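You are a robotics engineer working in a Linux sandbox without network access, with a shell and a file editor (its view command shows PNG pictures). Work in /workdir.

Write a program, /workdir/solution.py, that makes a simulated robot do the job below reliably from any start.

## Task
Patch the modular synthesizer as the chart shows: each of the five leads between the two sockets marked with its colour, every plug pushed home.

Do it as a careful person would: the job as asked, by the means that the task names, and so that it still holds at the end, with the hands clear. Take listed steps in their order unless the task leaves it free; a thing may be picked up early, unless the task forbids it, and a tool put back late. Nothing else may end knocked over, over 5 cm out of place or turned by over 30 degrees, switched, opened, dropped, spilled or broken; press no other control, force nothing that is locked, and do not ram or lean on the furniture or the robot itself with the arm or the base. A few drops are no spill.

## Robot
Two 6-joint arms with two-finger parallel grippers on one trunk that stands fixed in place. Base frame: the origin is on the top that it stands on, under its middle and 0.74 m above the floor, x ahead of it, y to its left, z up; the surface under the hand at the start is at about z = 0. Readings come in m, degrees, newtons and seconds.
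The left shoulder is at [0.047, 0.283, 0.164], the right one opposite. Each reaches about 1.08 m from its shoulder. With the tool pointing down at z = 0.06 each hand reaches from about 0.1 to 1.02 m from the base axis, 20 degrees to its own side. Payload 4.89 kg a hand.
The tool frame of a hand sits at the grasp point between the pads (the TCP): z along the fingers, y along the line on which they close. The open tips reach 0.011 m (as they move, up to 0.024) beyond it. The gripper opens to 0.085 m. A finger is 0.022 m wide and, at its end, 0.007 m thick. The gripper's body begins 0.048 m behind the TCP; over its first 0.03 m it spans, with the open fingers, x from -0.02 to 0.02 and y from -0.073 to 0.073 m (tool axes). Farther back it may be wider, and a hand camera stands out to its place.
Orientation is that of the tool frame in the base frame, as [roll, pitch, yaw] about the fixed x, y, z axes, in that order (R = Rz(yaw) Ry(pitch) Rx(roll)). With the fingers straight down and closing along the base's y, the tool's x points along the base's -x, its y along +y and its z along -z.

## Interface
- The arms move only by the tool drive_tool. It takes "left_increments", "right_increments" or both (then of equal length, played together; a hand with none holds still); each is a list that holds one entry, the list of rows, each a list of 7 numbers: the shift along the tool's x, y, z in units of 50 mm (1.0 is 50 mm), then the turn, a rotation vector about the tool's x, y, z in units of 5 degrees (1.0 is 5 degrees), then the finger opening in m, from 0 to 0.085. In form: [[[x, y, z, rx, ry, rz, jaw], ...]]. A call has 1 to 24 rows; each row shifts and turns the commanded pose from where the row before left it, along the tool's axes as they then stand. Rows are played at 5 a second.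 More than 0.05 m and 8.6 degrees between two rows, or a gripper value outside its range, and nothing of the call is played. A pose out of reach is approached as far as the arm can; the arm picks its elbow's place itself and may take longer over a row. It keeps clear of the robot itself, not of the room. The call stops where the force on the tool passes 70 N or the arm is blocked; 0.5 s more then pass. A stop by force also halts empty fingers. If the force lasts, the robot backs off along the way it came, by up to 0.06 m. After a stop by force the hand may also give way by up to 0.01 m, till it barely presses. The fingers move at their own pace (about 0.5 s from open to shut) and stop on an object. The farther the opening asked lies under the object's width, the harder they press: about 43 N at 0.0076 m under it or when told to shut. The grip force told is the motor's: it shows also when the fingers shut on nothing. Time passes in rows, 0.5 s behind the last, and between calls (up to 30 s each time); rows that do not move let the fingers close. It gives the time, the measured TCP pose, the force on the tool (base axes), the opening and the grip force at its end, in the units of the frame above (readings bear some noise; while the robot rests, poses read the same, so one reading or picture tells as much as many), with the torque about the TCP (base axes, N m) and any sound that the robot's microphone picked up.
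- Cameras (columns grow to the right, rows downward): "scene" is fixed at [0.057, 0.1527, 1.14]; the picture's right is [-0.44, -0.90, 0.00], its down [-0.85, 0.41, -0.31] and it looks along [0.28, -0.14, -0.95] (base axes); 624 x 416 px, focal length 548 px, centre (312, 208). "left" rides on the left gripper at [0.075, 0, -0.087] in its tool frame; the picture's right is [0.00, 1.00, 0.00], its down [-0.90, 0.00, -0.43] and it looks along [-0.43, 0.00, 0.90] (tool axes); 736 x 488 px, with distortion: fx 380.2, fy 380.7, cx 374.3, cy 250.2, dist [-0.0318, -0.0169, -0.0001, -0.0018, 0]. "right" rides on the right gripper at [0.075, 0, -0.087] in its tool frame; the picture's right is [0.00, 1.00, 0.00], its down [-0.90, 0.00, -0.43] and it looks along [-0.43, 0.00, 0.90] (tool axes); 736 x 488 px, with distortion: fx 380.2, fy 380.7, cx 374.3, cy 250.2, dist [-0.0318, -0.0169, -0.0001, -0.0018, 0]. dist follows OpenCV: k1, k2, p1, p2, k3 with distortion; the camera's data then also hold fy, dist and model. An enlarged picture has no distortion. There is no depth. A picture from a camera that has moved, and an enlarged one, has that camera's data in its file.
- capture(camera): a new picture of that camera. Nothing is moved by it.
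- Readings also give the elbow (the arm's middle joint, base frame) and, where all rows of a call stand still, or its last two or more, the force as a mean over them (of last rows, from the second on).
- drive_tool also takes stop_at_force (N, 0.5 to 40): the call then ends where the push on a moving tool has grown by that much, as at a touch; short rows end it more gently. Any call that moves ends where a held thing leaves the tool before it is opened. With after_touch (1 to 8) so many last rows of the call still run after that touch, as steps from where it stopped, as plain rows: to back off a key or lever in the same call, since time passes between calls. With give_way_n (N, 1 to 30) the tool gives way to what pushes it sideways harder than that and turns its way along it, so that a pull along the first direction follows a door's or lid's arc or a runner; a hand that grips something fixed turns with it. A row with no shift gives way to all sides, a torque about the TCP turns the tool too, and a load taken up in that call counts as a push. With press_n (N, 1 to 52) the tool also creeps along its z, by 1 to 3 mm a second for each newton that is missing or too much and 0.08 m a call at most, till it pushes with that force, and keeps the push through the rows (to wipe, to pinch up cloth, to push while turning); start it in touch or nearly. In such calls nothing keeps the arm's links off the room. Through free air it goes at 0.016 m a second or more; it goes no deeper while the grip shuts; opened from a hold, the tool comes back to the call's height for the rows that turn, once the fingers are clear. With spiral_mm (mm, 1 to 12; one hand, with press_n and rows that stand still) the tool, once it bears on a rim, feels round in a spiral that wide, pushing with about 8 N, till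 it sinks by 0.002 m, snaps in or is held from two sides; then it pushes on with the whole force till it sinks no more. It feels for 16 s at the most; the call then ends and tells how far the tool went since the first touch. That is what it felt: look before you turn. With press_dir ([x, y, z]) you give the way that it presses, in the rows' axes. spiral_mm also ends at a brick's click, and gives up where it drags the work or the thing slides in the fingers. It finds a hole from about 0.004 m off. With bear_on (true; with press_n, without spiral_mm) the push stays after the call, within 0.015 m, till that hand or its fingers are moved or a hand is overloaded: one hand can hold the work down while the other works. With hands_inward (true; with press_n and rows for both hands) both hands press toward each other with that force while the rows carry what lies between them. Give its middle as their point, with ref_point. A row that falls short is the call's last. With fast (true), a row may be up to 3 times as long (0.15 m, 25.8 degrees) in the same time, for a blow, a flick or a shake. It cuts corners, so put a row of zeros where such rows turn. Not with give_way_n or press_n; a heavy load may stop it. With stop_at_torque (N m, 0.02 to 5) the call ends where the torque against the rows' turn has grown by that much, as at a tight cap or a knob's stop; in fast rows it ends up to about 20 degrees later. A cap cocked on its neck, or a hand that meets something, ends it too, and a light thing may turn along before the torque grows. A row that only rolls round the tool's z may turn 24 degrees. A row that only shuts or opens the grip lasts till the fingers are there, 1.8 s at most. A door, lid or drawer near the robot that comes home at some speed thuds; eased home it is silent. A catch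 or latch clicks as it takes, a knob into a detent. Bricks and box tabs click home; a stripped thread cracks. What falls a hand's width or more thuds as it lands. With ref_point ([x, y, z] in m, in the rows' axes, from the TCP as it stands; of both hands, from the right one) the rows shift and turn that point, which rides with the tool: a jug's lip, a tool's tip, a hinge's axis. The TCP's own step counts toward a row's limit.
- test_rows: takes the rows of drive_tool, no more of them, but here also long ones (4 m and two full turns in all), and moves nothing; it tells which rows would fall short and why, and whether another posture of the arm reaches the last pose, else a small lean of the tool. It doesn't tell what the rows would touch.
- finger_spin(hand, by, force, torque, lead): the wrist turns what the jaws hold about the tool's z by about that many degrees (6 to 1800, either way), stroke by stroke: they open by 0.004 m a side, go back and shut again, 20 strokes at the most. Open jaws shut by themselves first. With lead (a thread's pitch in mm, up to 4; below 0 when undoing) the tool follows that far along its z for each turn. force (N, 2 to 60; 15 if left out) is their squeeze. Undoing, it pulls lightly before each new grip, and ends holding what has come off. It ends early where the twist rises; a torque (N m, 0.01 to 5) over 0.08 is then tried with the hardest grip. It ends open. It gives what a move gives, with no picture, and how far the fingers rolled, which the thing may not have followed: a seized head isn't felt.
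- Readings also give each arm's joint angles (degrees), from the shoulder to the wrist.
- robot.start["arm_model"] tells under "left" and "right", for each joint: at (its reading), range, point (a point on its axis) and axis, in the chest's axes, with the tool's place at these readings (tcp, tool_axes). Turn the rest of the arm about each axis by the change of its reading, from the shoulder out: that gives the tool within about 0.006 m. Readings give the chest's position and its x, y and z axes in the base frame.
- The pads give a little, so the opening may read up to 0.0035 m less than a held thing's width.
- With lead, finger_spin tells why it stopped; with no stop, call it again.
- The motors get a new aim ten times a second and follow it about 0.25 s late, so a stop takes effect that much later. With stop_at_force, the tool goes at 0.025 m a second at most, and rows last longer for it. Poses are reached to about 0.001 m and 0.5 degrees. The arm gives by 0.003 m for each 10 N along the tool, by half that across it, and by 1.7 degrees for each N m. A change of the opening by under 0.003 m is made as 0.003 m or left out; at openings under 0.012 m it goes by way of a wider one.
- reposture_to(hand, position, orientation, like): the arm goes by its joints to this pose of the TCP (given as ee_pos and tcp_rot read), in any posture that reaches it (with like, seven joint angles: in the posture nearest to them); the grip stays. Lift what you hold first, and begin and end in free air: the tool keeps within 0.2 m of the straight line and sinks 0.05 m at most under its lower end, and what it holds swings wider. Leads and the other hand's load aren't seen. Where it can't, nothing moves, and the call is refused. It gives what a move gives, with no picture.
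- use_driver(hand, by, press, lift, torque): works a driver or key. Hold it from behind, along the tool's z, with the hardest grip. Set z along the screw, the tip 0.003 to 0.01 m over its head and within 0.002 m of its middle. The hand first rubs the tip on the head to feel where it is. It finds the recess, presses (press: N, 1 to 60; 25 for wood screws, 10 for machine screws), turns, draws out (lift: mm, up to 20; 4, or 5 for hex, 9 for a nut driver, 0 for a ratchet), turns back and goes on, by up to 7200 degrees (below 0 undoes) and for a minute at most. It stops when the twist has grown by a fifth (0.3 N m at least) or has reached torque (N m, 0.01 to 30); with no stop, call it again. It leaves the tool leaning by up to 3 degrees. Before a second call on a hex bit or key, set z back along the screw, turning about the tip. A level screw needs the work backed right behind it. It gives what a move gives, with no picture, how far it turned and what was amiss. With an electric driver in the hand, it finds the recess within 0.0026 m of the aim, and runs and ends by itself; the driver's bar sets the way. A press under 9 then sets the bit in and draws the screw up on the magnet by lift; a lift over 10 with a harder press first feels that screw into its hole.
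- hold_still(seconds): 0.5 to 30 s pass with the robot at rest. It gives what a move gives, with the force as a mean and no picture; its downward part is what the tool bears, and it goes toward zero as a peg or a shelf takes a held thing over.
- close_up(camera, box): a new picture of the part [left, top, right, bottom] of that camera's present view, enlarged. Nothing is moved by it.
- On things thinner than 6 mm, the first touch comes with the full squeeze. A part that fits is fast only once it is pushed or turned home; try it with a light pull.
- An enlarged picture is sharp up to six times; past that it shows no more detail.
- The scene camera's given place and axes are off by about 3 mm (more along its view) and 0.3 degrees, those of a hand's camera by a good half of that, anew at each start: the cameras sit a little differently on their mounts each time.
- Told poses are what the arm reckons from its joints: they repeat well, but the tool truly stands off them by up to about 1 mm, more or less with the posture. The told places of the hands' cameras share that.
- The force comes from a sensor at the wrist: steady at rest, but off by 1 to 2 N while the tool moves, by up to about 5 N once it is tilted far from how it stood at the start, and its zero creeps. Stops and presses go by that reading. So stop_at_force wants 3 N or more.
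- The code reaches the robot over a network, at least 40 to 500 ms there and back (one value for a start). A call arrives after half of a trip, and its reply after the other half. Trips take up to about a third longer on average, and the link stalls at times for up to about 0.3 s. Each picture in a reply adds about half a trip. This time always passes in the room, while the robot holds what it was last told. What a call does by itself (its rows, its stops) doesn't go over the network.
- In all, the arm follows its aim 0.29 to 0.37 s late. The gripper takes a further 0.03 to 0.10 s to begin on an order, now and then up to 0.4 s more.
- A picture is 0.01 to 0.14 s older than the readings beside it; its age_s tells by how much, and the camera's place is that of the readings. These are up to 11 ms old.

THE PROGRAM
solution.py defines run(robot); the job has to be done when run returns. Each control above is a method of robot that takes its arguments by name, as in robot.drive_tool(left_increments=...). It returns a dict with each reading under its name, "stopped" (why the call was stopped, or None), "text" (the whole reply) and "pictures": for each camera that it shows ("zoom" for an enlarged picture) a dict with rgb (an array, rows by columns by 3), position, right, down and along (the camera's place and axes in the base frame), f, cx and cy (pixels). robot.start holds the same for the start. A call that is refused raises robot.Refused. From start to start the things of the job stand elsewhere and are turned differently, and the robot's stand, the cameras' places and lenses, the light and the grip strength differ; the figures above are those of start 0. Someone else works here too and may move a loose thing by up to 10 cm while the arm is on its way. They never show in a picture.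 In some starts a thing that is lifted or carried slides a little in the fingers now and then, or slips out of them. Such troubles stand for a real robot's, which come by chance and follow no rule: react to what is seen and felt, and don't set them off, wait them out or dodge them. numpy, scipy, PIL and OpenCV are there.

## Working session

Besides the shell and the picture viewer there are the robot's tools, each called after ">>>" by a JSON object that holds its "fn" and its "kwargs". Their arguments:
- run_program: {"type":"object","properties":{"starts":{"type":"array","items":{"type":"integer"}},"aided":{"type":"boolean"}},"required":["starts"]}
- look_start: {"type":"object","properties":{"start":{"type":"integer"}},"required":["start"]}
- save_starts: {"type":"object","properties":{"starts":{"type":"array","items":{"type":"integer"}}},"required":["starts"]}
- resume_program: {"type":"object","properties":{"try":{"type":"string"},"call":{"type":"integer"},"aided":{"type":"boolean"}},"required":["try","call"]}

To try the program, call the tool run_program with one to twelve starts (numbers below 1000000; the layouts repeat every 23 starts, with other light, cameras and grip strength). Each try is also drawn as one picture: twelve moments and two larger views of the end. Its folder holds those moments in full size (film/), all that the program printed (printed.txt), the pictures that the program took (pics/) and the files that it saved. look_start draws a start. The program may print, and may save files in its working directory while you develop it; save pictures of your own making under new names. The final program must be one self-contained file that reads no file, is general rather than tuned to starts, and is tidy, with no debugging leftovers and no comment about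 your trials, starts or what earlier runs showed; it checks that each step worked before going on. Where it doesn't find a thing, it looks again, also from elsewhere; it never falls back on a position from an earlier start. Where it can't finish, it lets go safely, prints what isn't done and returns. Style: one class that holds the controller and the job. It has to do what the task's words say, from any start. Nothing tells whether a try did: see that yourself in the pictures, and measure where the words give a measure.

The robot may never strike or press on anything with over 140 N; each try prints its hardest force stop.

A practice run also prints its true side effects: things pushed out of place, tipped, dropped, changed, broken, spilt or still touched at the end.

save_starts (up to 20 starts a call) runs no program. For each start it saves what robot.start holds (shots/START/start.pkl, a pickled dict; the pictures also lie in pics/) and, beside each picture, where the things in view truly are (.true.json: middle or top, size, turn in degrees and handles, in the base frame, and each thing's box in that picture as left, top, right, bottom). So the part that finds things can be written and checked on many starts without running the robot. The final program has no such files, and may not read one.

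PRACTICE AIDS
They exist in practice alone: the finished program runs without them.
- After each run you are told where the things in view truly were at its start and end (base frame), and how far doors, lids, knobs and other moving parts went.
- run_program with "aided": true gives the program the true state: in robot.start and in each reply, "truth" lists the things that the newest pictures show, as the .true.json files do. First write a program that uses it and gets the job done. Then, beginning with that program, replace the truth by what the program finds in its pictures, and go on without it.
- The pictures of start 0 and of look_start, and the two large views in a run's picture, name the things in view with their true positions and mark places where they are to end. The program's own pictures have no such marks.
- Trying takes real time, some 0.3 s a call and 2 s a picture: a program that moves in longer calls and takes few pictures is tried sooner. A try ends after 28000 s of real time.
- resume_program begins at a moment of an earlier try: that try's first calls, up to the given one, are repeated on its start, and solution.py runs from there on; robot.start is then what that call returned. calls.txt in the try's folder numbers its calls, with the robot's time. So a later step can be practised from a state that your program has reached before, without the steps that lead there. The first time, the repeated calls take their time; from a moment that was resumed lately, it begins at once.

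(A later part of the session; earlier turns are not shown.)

```bash
cd /workdir && cat src/5_looking.py src/7_job.py src/9_run.py
```

```text
    # ------------------------------------------------------------------ looking

    def snap_from(self, hand, place, axes):
        """A view from this pose, or from the nearest one that is free."""
        shifts = [np.array(shift) for shift in itertools.product((0, -0.03, -0.06), (0, -0.03, 0.03), (0, 0.04))]
        poses = [(10 * norm(shift), place + shift, axes) for shift in shifts]
        self.travel(self.reachable(hand, poses, JAW_OPEN), {hand: JAW_OPEN})
        return self.snap(hand)

    def in_sight(self, state, target):
        eye = state.place + state.axes @ CAMERA
        links, palm = self.spheres(self.state(OTHER[state.hand]))
        body = np.vstack([*links, palm, *self.spheres(state)[0][:3]])
        return (np.all(segment_distance(eye, target, body[:, :3]) > body[:, 3] + 0.005)
                and not any(box_hides(box, eye, target) for box in (self.case, self.chart, POLE) if box))

    def stereo(self, hand, target, facing, distance, slant=0.0):
        """Two views of a place from side by side, if possible with the camera on the facing side of the hand."""
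        poses = []
        for yaw, lean, farther in itertools.product(np.radians(np.arange(0, 360, 20)), (0, 0.3, -0.3, 0.55), (0, 0.07)):
            side = heading(yaw)
            axes = frame(-UP * np.cos(lean) - side * np.sin(lean), side)
            poses.append((0.3 * angle_between(side, unit(level(facing))) + abs(lean - slant) + 5 * farther,
                          target - axes[:, 2] * (distance + farther) - axes[:, 1] * 0.2 * distance, axes))

        def options():
            for option in self.reachable(hand, poses, JAW_OPEN):
                first = option.goals[hand]
                option.second = self.shifted(first, first.axes[:, 1] * 0.4 * distance)
                if (option.second and np.abs(option.second.joints - first.joints).max() < 0.8
                        and self.clearance({hand: option.second}, None, {hand: JAW_OPEN}, True) >= MARGIN
                        and self.in_sight(first, target) and self.in_sight(option.second, target)):
                    yield option

        second = self.travel(options(), {hand: JAW_OPEN}).second
        views = [self.snap(hand)]
        self.glide(second, step=0.04)
        return views + [self.snap(hand)]

    def free_plugs(self, views, colour):
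        """The plugs of a colour in the views that are neither in a socket nor in a hand."""
        plugs = self.find_plugs(views, colour)
        for plug, index in itertools.product(plugs, set(self.missing(colour)) & set(self.trails)):
            offset = plug.tip - self.sockets[index]
            if plug.axis[2] < -0.95 and norm(level(offset)) < 0.006 and offset[2] < 0:
                self.filled[index], self.proud[index] = colour, max(offset[2] + PIN_END, 0)
        taken = [self.sockets[index] + (0.016 + self.proud.get(index, 0)) * UP
                 for index, name in self.filled.items() if name == colour]
        taken += [point_on(self.plug_in(self.state(hand)), BARREL_MIDDLE) for hand in HANDS if self.held[hand]]
        plugs = [plug for plug in plugs if all(norm(point_on(plug, BARREL_MIDDLE) - point) > 0.02 for point in taken)]
        for plug in plugs:
            plug.views = views
        return [self.rest(plug, colour) for plug in plugs[:2]]

    def note_plugs(self, views):
        for colour in HUES:
            if self.missing(colour):
                plugs = self.free_plugs(views, colour)
                unseen = [old for old in self.loose[colour]
                          if not all(self.visible(view, point_on(old, BARREL_MIDDLE)) for view in views)]
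                self.loose[colour] = (plugs + unseen)[:2]

    def survey(self):
        """Measure the panel with both cameras, read the chart and note where the leads lie."""
        down = frame(-UP, -AHEAD)
        panel_views, chart_views = [], []
        self.park("right")
        for hand in HANDS:
            side = SIDE[hand] * LEFT
            for spot in ((0.33, 0), (0.3, 0.2), (0.3, -0.2), (0.42, 0), (0.22, 0)):
                view = self.snap_from(hand, np.array([*spot, 0.33]), down)
                rings = self.on_plane(view, self.find_rings(view, CASE_HEIGHT), CASE_HEIGHT * UP)
                if len(rings) >= 2 * len(HUES):
                    break
            else:
                raise RuntimeError("the synthesizer's sockets were not found")
            middle = np.median(rings, axis=0)
            panel_views += [view, self.snap_from(hand, middle + 0.03 * side + 0.2 * UP, frame(-UP, side)),
                            self.snap_from(hand, middle + 0.04 * AHEAD + 0.15 * UP, frame(-UP - 0.45 * AHEAD, -AHEAD)),
                            self.snap_from(hand, middle - 0.03 * side + 0.2 * UP, frame(-UP, -side))]
            chart_views.append(self.snap_from(hand, middle * LEFT + 0.06 * side + [0.4, 0, 0.35],
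                                              frame(0.7 * AHEAD - UP, -AHEAD)))
            if hand == "left":
                self.park(hand)
        if not self.measure_panel(panel_views):
            raise RuntimeError("the synthesizer's sockets could not be measured")
        for view in chart_views:
            self.mount_view(view, self.mount[view.hand])
        others = itertools.product((0.33, 0.42), (0, 0.1, -0.1), (0.5, 0.9))
        while not self.read_chart(chart_views):
            x, y, lean = next(others, (None, None, None))
            if x is None:
                raise RuntimeError("the chart could not be read")
            chart_views = [self.snap_from("right", np.array([x, y + shift, 0.36]), frame(lean * AHEAD - UP, -AHEAD))
                           for shift in (-0.05, 0.05)]
        self.log("patch", self.patch, "wall", self.wall, self.sockets.T * 1000)  #D
        for hand in ("right", "left"):
            side = SIDE[hand] * LEFT
            self.note_plugs(self.stereo(hand, level(self.case.middle) + 0.28 * side, side, 0.33))
            self.park(hand)
        self.log("loose", {c: [(p.tip * 1000).round() for p in ps] for c, ps in self.loose.items()})  #D

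    def missing(self, colour):
        return [index for index in self.patch[colour] if index not in self.filled]

    def unfinished(self, colour):
        return any(index not in self.filled or index in self.proud for index in self.patch[colour])

    # ------------------------------------------------------------------ the job

    def search(self, colour):
        """Look for a loose plug: first where its lead was laid out, then over the whole table."""
        middle = level(self.case.middle)
        spots = [level(self.sockets[index]) + 0.22 * self.trails[index]
                 for index in self.patch[colour] if index in self.filled]
        spots += [middle + shift for shift in (0.3 * LEFT, -0.3 * LEFT, 0.07 * UP + 0.05 * LEFT, 0.07 * UP - 0.05 * LEFT)]
        spots += [middle + [x, sign * y, 0] for x, y in ((-0.17, 0.15), (0.15, 0.3), (0.12, 0.05), (0, 0.5))
                  for sign in (1, -1)]
        for spot in spots:
            hand = "left" if spot[1] > middle[1] else "right"
            self.park(OTHER[hand])
            self.scene()  #D
            self.note_plugs(self.stereo(hand, spot, SIDE[hand] * LEFT, 0.3))
            self.log("SEARCH", spot * 1000, [(p.tip * 1000, p.axis) for p in self.loose[colour]])  #D
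            if self.loose[colour]:
                return
            if not self.missing(colour):
                break
        raise RuntimeError(f"no loose {colour} plug was found")

    def choose_pick(self, colour, hands):
        """The best (hand, plug) among the loose plugs of a colour, or None."""
        choices = []
        for hand, plug in itertools.product(hands, self.loose[colour]):
            other = OTHER[hand]
            option = next(self.grip_options(hand, plug, self.pin_grips(plug), {other: self.parked(other)}), None)
            if not option:
                continue
            cost = option.cost - 3 * SIDE[hand] * plug.tip[1]
            if self.anchor(colour) is None:
                landing = next(self.landings(other, colour, self.curl(colour, plug)), Record(cost=2))
                cost += 2 * landing.cost + 2.5 * SIDE[hand] * plug.tip[1]
            choices.append((cost, hand, plug))
        self.log("choices", [(round(c, 2), h, (p.tip * 1000).round()) for c, h, p in choices])  #D
        return self.ranked(choices)[0][1:] if choices else None

    def fetch(self, colour):
        """Find a loose plug of the colour and lift it."""
        if not self.loose[colour]:
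            self.search(colour)
        plug = self.loose[colour][0]
        hand, plug = self.choose_pick(colour, HANDS) or ("left" if plug.tip[1] > 0 else "right", plug)
        self.park(OTHER[hand])
        for turn, slant in ((0, 0), (1.5, 0.55), (-1.5, 0.55)):
            views = self.stereo(hand, point_on(plug, BARREL_MIDDLE), spin(UP, turn) @ plug.axis, 0.19, slant)
            self.note_plugs(views)
            self.loose[colour] = [seen for seen in self.loose[colour] if getattr(seen, "views", None) is views]
            if self.loose[colour]:
                break
        else:
            raise RuntimeError(f"the {colour} plug is no longer where it was seen")
        choice = self.choose_pick(colour, [hand])
        if choice:
            self.pick(hand, colour, choice[1])
        elif self.anchor(colour) is not None and not self.choose_pick(colour, HANDS):
            self.unplug(next(index for index in self.patch[colour] if index in self.filled))
        else:
            raise RuntimeError(f"no {colour} plug can be gripped")

    def next_lead(self):
        """The lead to go on with: one that is begun, else the one that is the least in the others' way."""
        options = []
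        for colour in HUES:
            if self.unfinished(colour):
                begun = self.anchor(colour) is not None
                costs = [] if begun else [option[0] for curl in (1, -1) for option in self.trail_options(colour, curl)]
                options.append((min(costs, default=2) - 4 * begun + 3 * (self.failures[colour] // 4), colour))
        self.log("order", [(round(c, 2), n) for c, n in options])  #D
        return min(options)[1] if options else None

    def patch_one(self, colour):
        """Bring one plug of a lead into its socket."""
        fast = sorted((index for index in self.patch[colour] if index in self.filled), key=lambda i: i not in self.proud)
        if fast and self.setbacks % 4 == 3:
            self.unplug(fast[0])
        elif fast and fast[0] in self.proud:
            self.press(fast[0])
            return
        else:
            self.fetch(colour)
        for hand in HANDS:
            if self.held[hand] and self.held[hand].by_pin:
                self.hand_over(hand)
        hand = next(hand for hand in HANDS if self.held[hand])
        self.park(OTHER[hand])
        self.insert(hand, *(self.lay_out(hand) if self.anchor(colour) is None else self.bring_over(hand)))

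    def inspect(self):
        """Look the patch over from several sides, and note the plugs that have come out or stand proud."""
        readings = {index: [] for index in self.filled}
        for bearing, index in itertools.product((0.9, 1.5, 0.4, 2.0, 0, 1.2), sorted(readings)):
            if index not in readings or bearing in [seen_from for seen_from, _ in readings[index]]:
                continue
            hand = "left" if self.sockets[index][1] > self.case.middle[1] - 0.02 else "right"
            self.park(OTHER[hand])
            poses = []
            for yaw, lean, distance in itertools.product((0, 0.25, -0.25, 0.5), (0.25, 0.1), (0.31, 0.35, 0.39)):
                side = spin(UP, -SIDE[hand] * (bearing + yaw)) @ -AHEAD
                axes = frame(-UP * np.cos(lean) - side * np.sin(lean), side)
                poses.append((abs(yaw) - 2 * lean + 4 * distance,
                              self.sockets[index] - axes @ (CAMERA + distance * unit([-0.3, 0, 0.9])), axes))
            self.travel(self.reachable(hand, poses, JAW_OPEN), {hand: JAW_OPEN})
            view = self.snap(hand)
            rings = self.on_plane(view, self.find_rings(view, self.sockets[0][2]), self.sockets[0])
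            for other in sorted(readings):
                sight = view.eye - self.sockets[other]
                if other != index and (norm(sight) > 0.42 or unit(sight)[2] > 0.93):
                    continue
                proud = self.standing(other, view)
                readings[other].append((bearing, proud))
                heights = [height for _, height in readings[other] if height is not None]
                if proud is None and np.any(norm(rings - self.sockets[other]) < 0.003):
                    self.loose[self.filled.pop(other)] = []
                elif len(heights) > 1 and min(heights[-2:]) > 0.002:
                    self.proud[other] = np.median(heights)
                elif proud is None or abs(proud) > 0.002:
                    continue
                del readings[other]
        self.log("INSPECT", list(readings), self.proud, len(self.filled))  #D

    def recover(self):
        """After a setback, get the hands free and clear."""
        for hand in HANDS:
            hold = self.held[hand]
            if hold and self.width(hand) < 0.002:
                self.held[hand], self.loose[hold.colour] = None, []
            height = self.state(hand).place[2]
            if height < (0.12 if self.held[hand] else 0.28):
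                self.withdraw(hand, (0.08 if self.held[hand] else 0.3 - height) * UP)
        for hand in sorted(HANDS, key=lambda hand: bool(self.held[hand])):
            if self.held[hand]:
                self.put_down(hand)
            self.park(hand)

    def attempt(self, step, *arguments):
        try:
            step(*arguments)
            return True
        except (RuntimeError, self.robot.Refused) as setback:
            self.log("SETBACK", setback)  #D
            self.scene()  #D
            self.setbacks, self.trouble = self.setbacks + 1, setback
            return False

    def let_go(self, hand):
        """Lower a plug that cannot be laid down as far as it goes, and open the fingers."""
        for _ in range(12):
            lower = self.shifted(self.state(hand), -0.03 * UP)
            if not lower or self.clearance({hand: lower}, roomy=True) < MARGIN or self.play([{hand: lower}], stop_at_force=SNAG):
                break
        self.loose[self.held[hand].colour], self.held[hand] = [], None
        self.set_jaw(hand, 0.04)

    def get_clear(self):
        if not any(self.attempt(self.recover) for _ in range(3)):
            for hand in HANDS:
                if self.held[hand]:
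                    self.attempt(self.let_go, hand)
            any(self.attempt(self.recover) for _ in range(3))

    def work(self):
        for _ in range(ROUNDS):
            colour = self.next_lead()
            if not colour:
                self.attempt(self.inspect)
                colour = self.next_lead()
            if not colour:
                return
            if self.attempt(self.patch_one, colour):
                self.setbacks = 0
            else:
                self.failures[colour] += 1
                self.get_clear()

    def run(self):
        if any(self.attempt(self.survey) for _ in range(3)):
            self.work()
        self.get_clear()
        self.scene()  #D
        undone = [colour for colour in HUES if not self.patch or self.unfinished(colour)]
        if undone:
            print(f"Not patched: {', '.join(undone)} ({self.trouble}).")


def run(robot):
    Patcher(robot).run()
```

```bash
cd /workdir && sed -n 1,260p src/6_hands.py
```

```text
    # ------------------------------------------------------------------ picking a plug up

    def pin_grips(self, plug):
        """Ways to pinch a plug's pin from above, as (cost, place, axes)."""
        sideways = unit(cross(plug.axis, UP) + 1e-6 * LEFT)
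        grips = []
        for lean, roll, depth in itertools.product(np.radians([0, 10, -10, 20, -20, 34, -34]),
                                                   np.radians([0, 12, -12, 25, -25]), (0.0053, 0.004, 0.0028)):
            down = spin(plug.axis, roll) @ cross(plug.axis, sideways)
            axes = frame(down * np.cos(lean) - plug.axis * np.sin(lean), plug.axis)
            deep = depth - 0.022 * max(np.sin(lean), 0)
            back = PIN_END - 0.0045 - (deep + BARREL_RADIUS) * max(-np.tan(lean), 0)
            corner = point_on(plug, back) + deep * down
            cost = abs(lean) + 1.5 * abs(roll) + 150 * (0.0053 - depth) + 0.3 * angle_between(axes[:, 2], -UP)
            cost += 2 * (lean < -0.2)  # leaves the other hand no room, but serves to lay the plug elsewhere
            grips.append((cost, corner + axes @ [0.011, 0, -FINGERTIP], axes))
        return self.ranked(grips)

    def grip_options(self, hand, plug, grips, others=None):
        """Those of the grips that this hand can make, each with the state above it from which it goes down."""
        neighbours = [beads(other.tip, point_on(other, PLUG_END), BARREL_RADIUS, 0.008)
                      for plugs in self.loose.values() for other in plugs
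                      if norm(other.tip - plug.tip) > 0.005]
        neighbours = np.vstack([np.zeros((0, 4))] + neighbours)
        for cost, place, axes in grips:
            state = self.posture(hand, place, axes)
            if not state or self.clearance({hand: state}, others, {hand: 0.006}) < 0.0008:
                continue
            for width, approach in itertools.product((0.03, 0.02), (UP, -axes[:, 2])):
                way = [self.shifted(state, rise * approach) for rise in (0, 0.025, 0.05, 0.075, 0.1)]
                if (all(way) and abs(way[-1].joints[5] - state.joints[5]) < 1
                        and self.gap(self.spheres(state, width)[1], neighbours) > 0.002
                        and all(self.clearance({hand: step}, others, {hand: width}) > 0.0008 for step in way)):
                    yield Record(goals={hand: way[-1]}, grip=state, width=width, approach=approach, cost=cost)
                    break

    def rest(self, plug, colour):
        """The measured plug, laid flat on the table or the panel if that is where it lies."""
        middle = point_on(plug, BARREL_MIDDLE)
        on_case = box_distance(self.case, level(middle) + 0.03 * UP) < 0
        height = BARREL_RADIUS + CASE_HEIGHT * on_case
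        eye = np.mean([view.eye for view in plug.views], axis=0)
        plug.lying = middle[2] < height + 0.006 and abs(plug.axis[2]) < 0.35
        if plug.lying:
            axis = unit(level(plug.axis))
            middle = eye + (middle - eye) * (height - eye[2]) / (middle[2] - eye[2])
            flat = self.fit_plug(plug.views, colour, Record(tip=middle + axis * BARREL_MIDDLE, axis=axis),
                                 (0.005, 0.005, 1e-5, 0.3, 1e-3), search=0.002)
            if flat:
                plug.tip, plug.axis = flat.tip, flat.axis
        return plug

    def curl(self, colour, plug):
        """The side of a plug to which its lead curls: 1 for left, -1 for right, 0 if the other plug is unknown."""
        return np.sign(sum((other.tip - plug.tip) @ cross(UP, plug.axis) for other in self.loose[colour]))

    def grips(self, hand, radius):
        return abs(self.width(hand) - 2 * radius) < 0.003

    def pick(self, hand, colour, plug):
        """Pinch a plug by its pin and lift it."""
        self.log("PICK", hand, colour, plug.tip * 1000, plug.axis)  #D
        option = self.travel(self.grip_options(hand, plug, self.pin_grips(plug)))
        self.log("grip", option.cost, option.width, option.approach, option.grip.axes[:, 2])  #D
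        self.jaw[hand] = option.width
        self.glide(self.shifted(option.grip, 0.05 * option.approach))
        view = self.snap(hand)
        still = self.fit_plug([view], colour, plug, (0.005, 0.005, 0.0005, 0.1, 0.02))
        self.log("still", still and (still.match, still.support, (still.tip - plug.tip) * 1000))  #D
        crept = still and point_on(still, PIN_END) - point_on(plug, PIN_END)
        if not still or still.match < 0.5 or norm(crept) > 0.006:
            self.glide(option.goals[hand])
            raise RuntimeError(f"the {colour} plug is no longer where it was seen")
        crept *= max(0, 1 - 0.0015 / (norm(crept) + 1e-9))
        self.glide(self.shifted(option.grip, crept + 0.008 * option.approach))
        goal = option.grip.place + crept - 0.004 * plug.lying * UP
        touched = self.nudge(hand, goal - self.state(hand).place, step=0.002, stop_at_force=3.5)
        if touched:
            self.nudge(hand, 0.0008 * UP)
        state = self.state(hand)
        self.log("  down", (state.place - option.grip.place) * 1000, touched)  #D
        self.set_jaw(hand, 0.0)
        if not self.grips(hand, PIN_RADIUS):
            self.set_jaw(hand, option.width)
            self.glide(option.goals[hand])
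            raise RuntimeError(f"the fingers did not close on the {colour} pin")
        flat = np.array([1, 0, 1])
        self.held[hand] = Record(colour=colour, by_pin=True, tip=(plug.tip + crept - state.place) @ state.axes * flat,
                                 axis=unit(plug.axis @ state.axes * flat))
        self.curls[colour] = self.curl(colour, plug)
        self.loose[colour] = [other for other in self.loose[colour] if norm(other.tip - plug.tip) > 0.005]
        self.glide(option.goals[hand])

    # ------------------------------------------------------------------ handing it over

    def aim(self, hand, hold, tip, axis, sideways):
        """The state in which a hand that holds a plug in this way has its tip here, pointing along the axis."""
        axes = frame(axis, sideways) @ frame(hold.axis, LEFT).T
        return self.posture(hand, tip - axes @ hold.tip, axes)

    def taking(self, taker, plug, sideways):
        """The taker's states for a handover: two to look from, one in line with the plug, and the grip."""
        grip = self.aim(taker, BARREL_HOLD, plug.tip, plug.axis, sideways)
        if not grip:
            return None
        shifts = [(0.005, 0.035, -0.09), (0.005, -0.035, -0.09), (0, 0, -0.06)]
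        states = [self.shifted(grip, grip.axes @ shift) for shift in shifts] + [grip]
        return states if all(states) and np.ptp([state.joints[5] for state in states]) < 1 else None

    def meetings(self, giver, anchor=None):
        """Options for where to hand the held plug over, the best first; the anchor is where its cable is fast."""
        taker, hold, now = OTHER[giver], self.held[giver], self.state(giver)
        places = []
        for x, y, z, bearing in itertools.product(np.arange(0.2, 0.51, 0.05), np.arange(-0.5, 0.51, 0.05), (0.16, 0.23),
                                                  np.radians(np.arange(0, 360, 15))):
            tip, outward = np.array([x, y, z]), heading(bearing)
            cost = 0.4 * angle_between(outward, SIDE[giver] * LEFT) + 2 * z
            if anchor is None:
                cost += 2 * norm(level(tip - now.place)) + abs(x - 0.33) - 4 * z
            else:
                span = norm(tip - 0.062 * outward + 0.037 * UP - anchor)
                if span > SPAN - 0.02:
                    continue
                cost += 5 * abs(span - 0.23) + 0.8 * angle_between(outward, unit(level(tip - anchor))) + abs(x - 0.33)
            cost += 8 * self.loop_depth(beads(tip, tip - 0.14 * outward + 0.12 * UP, 0.03, 0.1))
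            places.append((cost, tip, outward))
        options = []
        for cost, tip, outward in sorted(places, key=lambda place: place[0])[:1500]:
            for extra, pitch in ((0, 0.55), (0.25, 0.85), (0.4, 0.25)):
                axis, sideways = outward * np.cos(pitch) - UP * np.sin(pitch), cross(outward, UP)
                state = self.aim(giver, hold, tip, axis, sideways)
                if state:
                    options.append((cost + extra + 0.25 * abs(state.joints[5] - now.joints[5]), state, sideways))
        for cost, state, sideways in self.ranked(options):
            steps = self.taking(taker, self.plug_in(state), sideways)
            away = self.shifted(state, -0.08 * state.axes[:, 2])
            if (steps and away and self.clearance({giver: state}, {taker: steps[0]}, {taker: 0.04}, True) >= MARGIN
                    and self.clearance({giver: away}, {taker: steps[-1]}, {giver: 0.03, taker: 0.04}) >= 0.006
                    and all(self.clearance({taker: step}, {giver: state}, {taker: 0.04}, step is not steps[-1])
                            >= (0.006 if step is steps[-1] else MARGIN) for step in steps[::-1])):
                yield Record(goals={giver: state}, cost=cost)

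    def anchor(self, colour):
        fast = [self.sockets[index] + (PLUG_END - PIN_END) * UP for index in self.patch[colour] if index in self.filled]
        return fast[0] if fast else None

    def hand_over(self, giver):
        """Pass the plug that one hand holds by the pin to the other, which takes it by the barrel."""
        taker, colour = OTHER[giver], self.held[giver].colour
        self.park(taker)
        option = self.travel(option for option in self.meetings(giver, self.anchor(colour))
                             if self.clearance(option.goals, roomy=True) >= MARGIN)
        self.log("meeting", option.cost)  #D
        state = self.state(giver)
        plug = self.plug_in(state)
        self.log("HANDOVER", giver, plug.tip * 1000, plug.axis)  #D
        steps = self.taking(taker, plug, state.axes[:, 1])
        if not steps:
            raise RuntimeError("the plug is out of the other hand's reach")
        self.travel(iter([Record(goals={taker: steps[0]})]), {taker: 0.04})
        views = [self.snap(taker)]
        self.glide(steps[1])
        views.append(self.snap(taker))
        seen = self.fit_plug(views, colour, plug, (0.005, 0.002, 0.004, 0.03, 0.15), state.axes[:, 1])
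        self.log("seen", seen and (seen.match, seen.support, (seen.tip - plug.tip) @ state.axes * 1000, (seen.axis - plug.axis) @ state.axes))  #D
        if not seen or seen.match < 0.6:
            seen = next((found for found in self.find_plugs(views, colour) if norm(found.tip - plug.tip) < 0.04), None)
        if not seen:
            raise RuntimeError(f"the {colour} plug was not seen in the {giver} hand")
        steps = self.taking(taker, seen, state.axes[:, 1])
        if not steps or self.clearance({taker: steps[3]}, None, {taker: 0.04}) < 0.002:
            raise RuntimeError(f"the {colour} plug lies awkwardly in the {giver} hand")
        self.glide(steps[2])
        self.glide(steps[3], step=0.015)
        if norm(self.state(taker).place - steps[3].place) > 0.001:
            self.glide(steps[3])
        grip = self.state(taker)
        self.set_jaw(taker, 0.0)
        if not self.grips(taker, BARREL_RADIUS):
            self.set_jaw(taker, 0.04)
            self.glide(steps[2])
            raise RuntimeError(f"the fingers did not close on the {colour} barrel")
        flat = np.array([1, 0, 1])
        self.set_jaw(giver, 0.03)
        self.held[giver] = None
        self.held[taker] = Record(colour=colour, by_pin=False, tip=(seen.tip - grip.place) @ grip.axes * flat,
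                                  axis=unit(seen.axis @ grip.axes * flat))
        self.glide(self.shifted(state, -0.08 * state.axes[:, 2]))

    def check_hold(self, hand):
        """See where the plug sits in the fingers now."""
        state, hold, view = self.state(hand), self.held[hand], self.snap(hand)
        if not self.grips(hand, BARREL_RADIUS):
            raise RuntimeError(f"the {hold.colour} plug has slipped from the fingers")
        seen = self.fit_plug([view], hold.colour, self.plug_in(state), (0.004, 0.0005, 0.001, 0.01, 0.03), state.axes[:, 1])
        self.log("hold", seen and (seen.match, seen.support, ((seen.tip - state.place) @ state.axes - hold.tip) * 1000, seen.axis @ state.axes - hold.axis))  #D
        if seen and seen.match > 0.45:
            hold.tip = (seen.tip - state.place) @ state.axes * [1, 0, 1]
            hold.axis = unit(seen.axis @ state.axes * [1, 0, 1])

    # ------------------------------------------------------------------ plugging it in

    def upright(self, hand, tip, trail):
        """The state with the held plug pointing down, its tip here and its cable leaving towards the trail."""
        hold = self.held[hand] if self.held[hand] and not self.held[hand].by_pin else BARREL_HOLD
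        return self.aim(hand, hold, tip, -UP, cross(UP, trail))

    def descent(self, hand, index, trail):
        """The states on the way down into a socket, if the hand can take it; else None."""
        states = [self.upright(hand, self.sockets[index] + height * UP, trail) for height in (HOVER, 0.03, 0, -PIN_END)]
        others = {OTHER[hand]: self.parked(OTHER[hand])}
        if (all(states) and np.ptp([state.joints[5] for state in states]) < 1
                and all(self.clearance({hand: state}, others, {hand: 0.028}, skip=index) >= 0.004
                        for state in states[::-1])):
            return states
        return None

    def covering(self, colour, ends):
        """How much a lead's loop would be in the way of the other leads' empty sockets; ends are (socket, trail)."""
        (a, a_trail), (b, b_trail) = ((self.sockets[index], trail) for index, trail in ends)
        for reach in np.arange(0.13, 0, -0.01):
            corners = np.array([a, a + reach * a_trail, b + reach * b_trail, b])
            if norm(np.diff(corners, axis=0)).sum() < 0.85 * CABLE_LENGTH:
                break
        empty = self.sockets[[index for name in HUES if name != colour for index in self.missing(name)]]
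        gaps = np.min([segment_distance(*pair, empty) for pair in zip(corners, corners[1:])], axis=0)
        return np.exp(-(gaps / 0.035) ** 2).sum()

    def crowding(self, colour, spot):
        """How hard a pin would be to reach at this place on the table."""
        others = [point_on(plug, np.linspace(0, 0.22, 23)) for name in HUES if name != colour for plug in self.loose[name]]
        limits = [box_distance(self.case, spot) - 0.08, box_distance(self.chart, spot) - 0.09, self.wall - 0.12 - spot[0],
                  norm(spot) - 0.26, 0.45 - abs(spot[1]),
                  *(norm(level(spot - arm.points[0])) - 0.24 for arm in self.arms.values()),
                  *(0.5 * (norm(level(points - spot)).min() - 0.05) for points in others)]
        return -15 * np.minimum(limits, 0).sum() + 8 * self.loop_depth(np.array([[*level(spot) + 0.1 * UP, 0.02]]))

    def trail_options(self, colour, curl):
        """Ways to lay a lead out from one of its sockets onto the table, as (cost, socket, trail), the best first."""
        options = []
        for (index, mate), bearing in itertools.product(itertools.permutations(self.patch[colour]),
                                                        np.radians(np.arange(0, 360, 10))):
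            trail, socket = heading(bearing), self.sockets[index]
            spots = level(socket) + LANDINGS @ [trail, curl * cross(trail, UP)]
            cost = np.mean([self.crowding(colour, spot) for spot in spots])
            if cost < 1.2:
                cost += 0.3 * min(self.covering(colour, [(index, trail), (mate, heading(angle))])
                                  for angle in np.radians(np.arange(0, 360, 45)))
                cost += 0.3 * np.exp(-(segment_distance(socket, socket + 0.2 * trail, self.sockets[mate]) / 0.04) ** 2)
                cost += 0.5 * (index in self.trails and trail @ self.trails[index] > 0.99)
                options.append((cost, index, trail))
        return self.ranked(options)

    def landings(self, hand, colour, curl):
        """Options for bringing a hanging lead to one of its sockets so that its other plug comes to lie on free table."""
        others = {OTHER[hand]: self.parked(OTHER[hand])}
        for cost, index, trail in self.trail_options(colour, curl):
            way = [self.upright(hand, level(self.sockets[index]) + out * trail + height * UP, trail)
                   for out, height in ((0.22, 0.48), (0.22, 0.4), (0.21, 0.27), (0.12, 0.2))]
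            way = way if way[0] else way[1:]
```

```bash
cd /workdir && sed -n 260,460p src/6_hands.py; cat dev/e6.py; cat dev/sb.sh; cat dev/build.py
```

```text
            way = way if way[0] else way[1:]
            down = all(way) and self.descent(hand, index, trail)
            if (down and np.ptp([state.joints[5] for state in way + down]) < 1.5
                    and all(self.clearance({hand: state}, others) >= MARGIN for state in way)):
                yield Record(goals={hand: way[0]}, way=way[1:] + down[:1], index=index, trail=trail, cost=cost)

    def lay_out(self, hand):
        """Lift the whole lead and carry it to its first socket; gives that socket and the cable's direction."""
        state, colour = self.state(hand), self.held[hand].colour
        rise = (0.48 - self.plug_in(state).tip[2]) * UP
        shifts = (0 * UP, 0.06 * AHEAD, -0.06 * AHEAD, 0.06 * LEFT, -0.06 * LEFT, -0.08 * UP, -0.16 * UP)
        self.travel(self.reachable(hand, [(norm(shift), state.place + rise + shift, state.axes) for shift in shifts]))
        option = self.travel(self.landings(hand, colour, self.curls[colour]))
        self.log("LAY", option.cost, option.index, option.trail, self.curls[colour])  #D
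        self.loose[colour] = []
        for state in option.way:
            self.glide(state)
        return option.index, option.trail

    def bring_over(self, hand):
        """Carry the lead's second plug to its socket; gives that socket and the cable's direction."""
        colour = self.held[hand].colour
        first, index = sorted(self.patch[colour], key=lambda index: index not in self.filled)
        trails = [(self.covering(colour, [(first, self.trails[first]), (index, trail)])
                   + 0.3 * angle_between(trail, unit(self.sockets[first] - self.sockets[index] + 0.05 * self.trails[first])),
                   trail) for trail in map(heading, np.radians(np.arange(0, 360, 15)))]

        def options():
            for _, trail in self.ranked(trails):
                down = self.descent(hand, index, trail)
                if down:
                    yield Record(goals={hand: down[0]}, trail=trail)

        return index, self.travel(options()).trail

    def depth_in(self, hand, index):
        return (self.sockets[index] - self.plug_in(self.state(hand)).tip)[2]

    def enter(self, hand, index, trail):
        """Feel for a socket's hole with light touches, as the plug may have swung in the fingers; tells if it is in."""
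        hold, socket = self.held[hand], self.sockets[index]
        pivot, axis, length, touches = point_on(hold, PIVOT_TO_TIP), hold.axis, PIVOT_TO_TIP, []
        for swing, aside in PROBES:
            hold.axis = spin(LEFT, swing / PIVOT_TO_TIP) @ axis
            hold.tip = pivot + length * hold.axis + aside * LEFT
            self.glide(self.upright(hand, socket + 0.01 * UP, trail), step=0.01)
            for depth in (-0.004, 0.0095):
                way = socket - depth * UP - self.plug_in(self.state(hand)).tip
                if self.nudge(hand, way, step=0.002, stop_at_force=5):
                    break
            self.log("probe", swing * 1000, aside * 1000, (self.plug_in(self.state(hand)).tip - socket) * 1000)  #D
            if self.depth_in(hand, index) > 0.007:
                return True
            touches.append(length - self.depth_in(hand, index))
            length = max(touches)
        return False

    def push_home(self, hand, index):
        """Push the held plug down its socket step by step, easing off sideways; tells whether it snapped in."""
        def unload():
            self.nudge(hand, (self.force(hand) - rest) * [0.00015, 0.00015, 0.00028])

        rest, snapped, regrips = self.force(hand), False, 0
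        trace = []  #D
        for _ in range(36):
            load, depth = self.force(hand) - rest, self.depth_in(hand, index)
            trace.append("%.0f:%.0f%s" % (depth * 1000, load[2], "*" * snapped))  #D
            if load[2] > (20 if snapped else PUSH) or depth > PIN_END + 0.009:
                break
            if load[2] > 24 + 8 * regrips and depth > 0.014:  # a new grip takes the strain off a wedged plug
                unload()
                self.set_jaw(hand, 0.019)
                self.set_jaw(hand, 0.0)
                regrips += 1
                trace.append("R")  #D
            else:
                self.nudge(hand, level(load) * 0.00015 * (norm(level(load)) > 1.5) - 0.003 * UP, step=0.002)
                snapped |= "snap" in self.reply["text"]
        self.log("pushed", " ".join(trace), self.reply[hand + "_finger_force"])  #D
        unload()
        return snapped

    def insert(self, hand, index, trail):
        """Push the held plug home, from over its socket, and let go of it."""
        colour, socket = self.held[hand].colour, self.sockets[index]
        self.log("INSERT", hand, colour, index, socket * 1000, trail)  #D
        self.trails[index] = trail
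        for _ in range(3):
            self.glide(self.upright(hand, socket + 0.02 * UP, trail))
            self.check_hold(hand)
            if self.enter(hand, index, trail) and self.push_home(hand, index):
                self.filled[index] = colour
                self.release(hand, index, trail)
                return
            self.nudge(hand, (self.depth_in(hand, index) + 0.015) * UP)
        self.glide(self.shifted(self.state(hand), HOVER * UP))
        raise RuntimeError(f"the {colour} plug did not go home")

    def release(self, hand, index, trail):
        """Let go of a plug in its socket, see how it stands, and take the hand away."""
        self.set_jaw(hand, 0.028)
        self.held[hand] = None
        self.proud.pop(index, None)
        self.withdraw(hand, 0.035 * UP)
        proud = self.standing(index, self.snap(hand))
        if proud and proud > 0.003:
            self.proud[index] = proud
        self.withdraw(hand, 0.03 * UP - 0.02 * trail)
        self.withdraw(hand, 0.15 * UP)

    def withdraw(self, hand, shift):
        """Move a hand away from the panel gently; if a cable has caught on it, work it loose."""
        goal, axes = self.state(hand).place + shift, self.state(hand).axes
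        for sidestep in ([0.03, 0, 0], [-0.03, 0.02, 0], [-0.03, -0.02, 0], [0.03, 0.03, 0], [0.03, -0.03, 0]):
            if not self.nudge(hand, goal - self.state(hand).place, stop_at_force=SNAG / 2):
                return
            self.log("SNAG", self.force(hand), self.state(hand).place * 1000)  #D
            self.scene()  #D
            slack = self.shifted(self.state(hand), level(axes @ sidestep) - 0.02 * UP)
            if slack and self.clearance({hand: slack}) > 0.003:
                self.nudge(hand, slack.place - self.state(hand).place, step=0.005, stop_at_force=2 * SNAG)
            if not self.held[hand]:
                self.set_jaw(hand, 0.078 - self.jaw[hand])
        raise RuntimeError(f"a cable holds the {hand} hand back")

    def standing(self, index, view):
        """How far a plug stands proud of its socket; None if the view doesn't show it there."""
        home = self.sockets[index] - PIN_END * UP
        fits = [self.fit_plug([view], self.filled[index], Record(tip=home + rise * UP, axis=-UP),
                              (0.004, 0.0006, 0.0006, 0.015, 0.015), search=0.003) for rise in np.arange(0, PIN_END, 0.006)]
        seen = max(filter(None, fits), key=lambda fit: fit.support, default=None)
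        self.log("standing", index, seen and (seen.match, seen.support, seen.foot, (seen.tip - home) * 1000))  #D
        return (seen.tip - home)[2] if seen and seen.match > 0.8 and seen.support >= 15 and seen.foot >= 4 else None

    def seize(self, index):
        """Take a plug that stands in a socket by its barrel; gives the hand and the way that its cable may leave."""
        colour = self.filled[index]
        self.log("SEIZE", colour, index)  #D
        choices = [(abs(turn) - SIDE[hand] * self.trails[index][1], hand, spin(UP, turn) @ self.trails[index])
                   for hand in HANDS for turn in np.radians([0, 15, -15, 30, -30, 50, -50])]
        for _, hand, trail in self.ranked(choices):
            down = self.descent(hand, index, trail)
            if down:
                break
        else:
            raise RuntimeError(f"the {colour} plug cannot be reached in its socket")
        self.park(OTHER[hand])
        self.travel(iter([Record(goals={hand: down[0]})]), {hand: 0.028})
        self.glide(self.shifted(down[-1], self.proud.get(index, 0) * UP), step=0.015)
        self.set_jaw(hand, 0.0)
        if not self.grips(hand, BARREL_RADIUS):
            self.release(hand, index, trail)
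            raise RuntimeError(f"the fingers did not close on the {colour} barrel")
        self.held[hand] = Record(colour=colour, **vars(BARREL_HOLD))
        return hand, trail

    def press(self, index):
        """Push a plug home that stands proud of its socket."""
        hand, trail = self.seize(index)
        self.push_home(hand, index)
        self.release(hand, index, trail)
        if index in self.proud:
            raise RuntimeError(f"the {self.filled[index]} plug still stands proud")

    def unplug(self, index):
        """Draw a plug out of its socket again and keep it in hand."""
        hand, _ = self.seize(index)
        self.log("UNPLUG", index)  #D
        del self.filled[index]
        self.proud.pop(index, None)
        self.nudge(hand, 0.045 * UP)
        self.check_hold(hand)
        self.glide(self.shifted(self.state(hand), 0.08 * UP))

    def put_down(self, hand):
        """Lay the held plug on a free part of the table."""
        hold, now, options = self.held[hand], self.state(hand), []
        anchor = self.anchor(hold.colour)
        self.log("PUT DOWN", hand)  #D
        for x, y, steeper in itertools.product(np.arange(0.25, 0.56, 0.03), np.arange(-0.45, 0.46, 0.03), (0, 0.3, 0.6)):
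            tip = np.array([x, y, 0.015])
            outward = unit(level(tip - (self.case.middle if anchor is None else anchor)))
            cost = self.crowding(hold.colour, level(tip)) + steeper + norm(tip - now.place)
            cost += sum(20 * max(0.09 - norm(level(other.tip - tip)), 0) for other in self.loose[hold.colour])
            if cost < 2.5 and (anchor is None or 0.2 < norm(tip - anchor) < SPAN + 0.02):
                pitch = steeper + (0 if hold.by_pin else 0.6)
                state = self.aim(hand, hold, tip, outward * np.cos(pitch) - UP * np.sin(pitch), cross(outward, UP))
                above = state and self.shifted(state, HOVER * UP)
                if above:
                    options.append((cost, above, state))
        option = self.travel(Record(goals={hand: above}, low=state) for _, above, state in self.ranked(options)
                             if self.clearance({hand: state}, None, {hand: 0.03}) > 0.004
                             and self.clearance({hand: above}, roomy=True) > MARGIN)
        self.glide(option.low)
        self.loose[hold.colour] = [self.plug_in(self.state(hand))]
        self.set_jaw(hand, 0.03)
        self.held[hand] = None
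        self.glide(option.goals[hand])

def run(robot):
    import traceback
    p=Patcher(robot); t=_time.time()
    try: p.run()
    except Exception as e: print(repr(e)[:200]); p.log(traceback.format_exc())
    print(len(p.filled))
#!/bin/bash
# sb.sh RUNPREFIX : setbacks and snags of each start
for d in $(ls -d /workdir/runs/$1_start* | sort -V); do echo "== ${d##*start}: $(grep -E 'SETBACK|SNAG|UNPLUG|INSPECT|Error' $d/log.txt | sed -E 's/ +/ /g; s/^ //; s/\.[0-9] / /; s/SETBACK (the )?//; s/SNAG.*/SNAG/; s/ plug is no longer where it was seen/ gone/; s/a move met with resistance/resist/; s/ was found//' | cut -c1-45 | head -${2:-14} | tr '\n' ';')"; done
"""build.py [final] [extra.py]: join src/*.py into solution.py; lines ending in #D are dropped for the final."""
import sys,glob,re,os
os.chdir('/workdir')
final='final' in sys.argv
text=''.join(open(f).read() for f in sorted(glob.glob('src/*.py')))
if final: text=''.join(l for l in text.splitlines(True) if not l.rstrip().endswith('#D'))
else:
    text+=open('dev/trace.py').read()
    for f in sys.argv[1:]:
        if f.endswith('.py'): text+=open(f).read()
open('solution.py' if 'off' not in sys.argv else 'dev/sol.py','w').write(text)
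compile(text,'s','exec')
```

```bash
cd /workdir && python3 dev/build.py dev/e6.py && cp -r src dev/src_022
```

```text
(no output)
```

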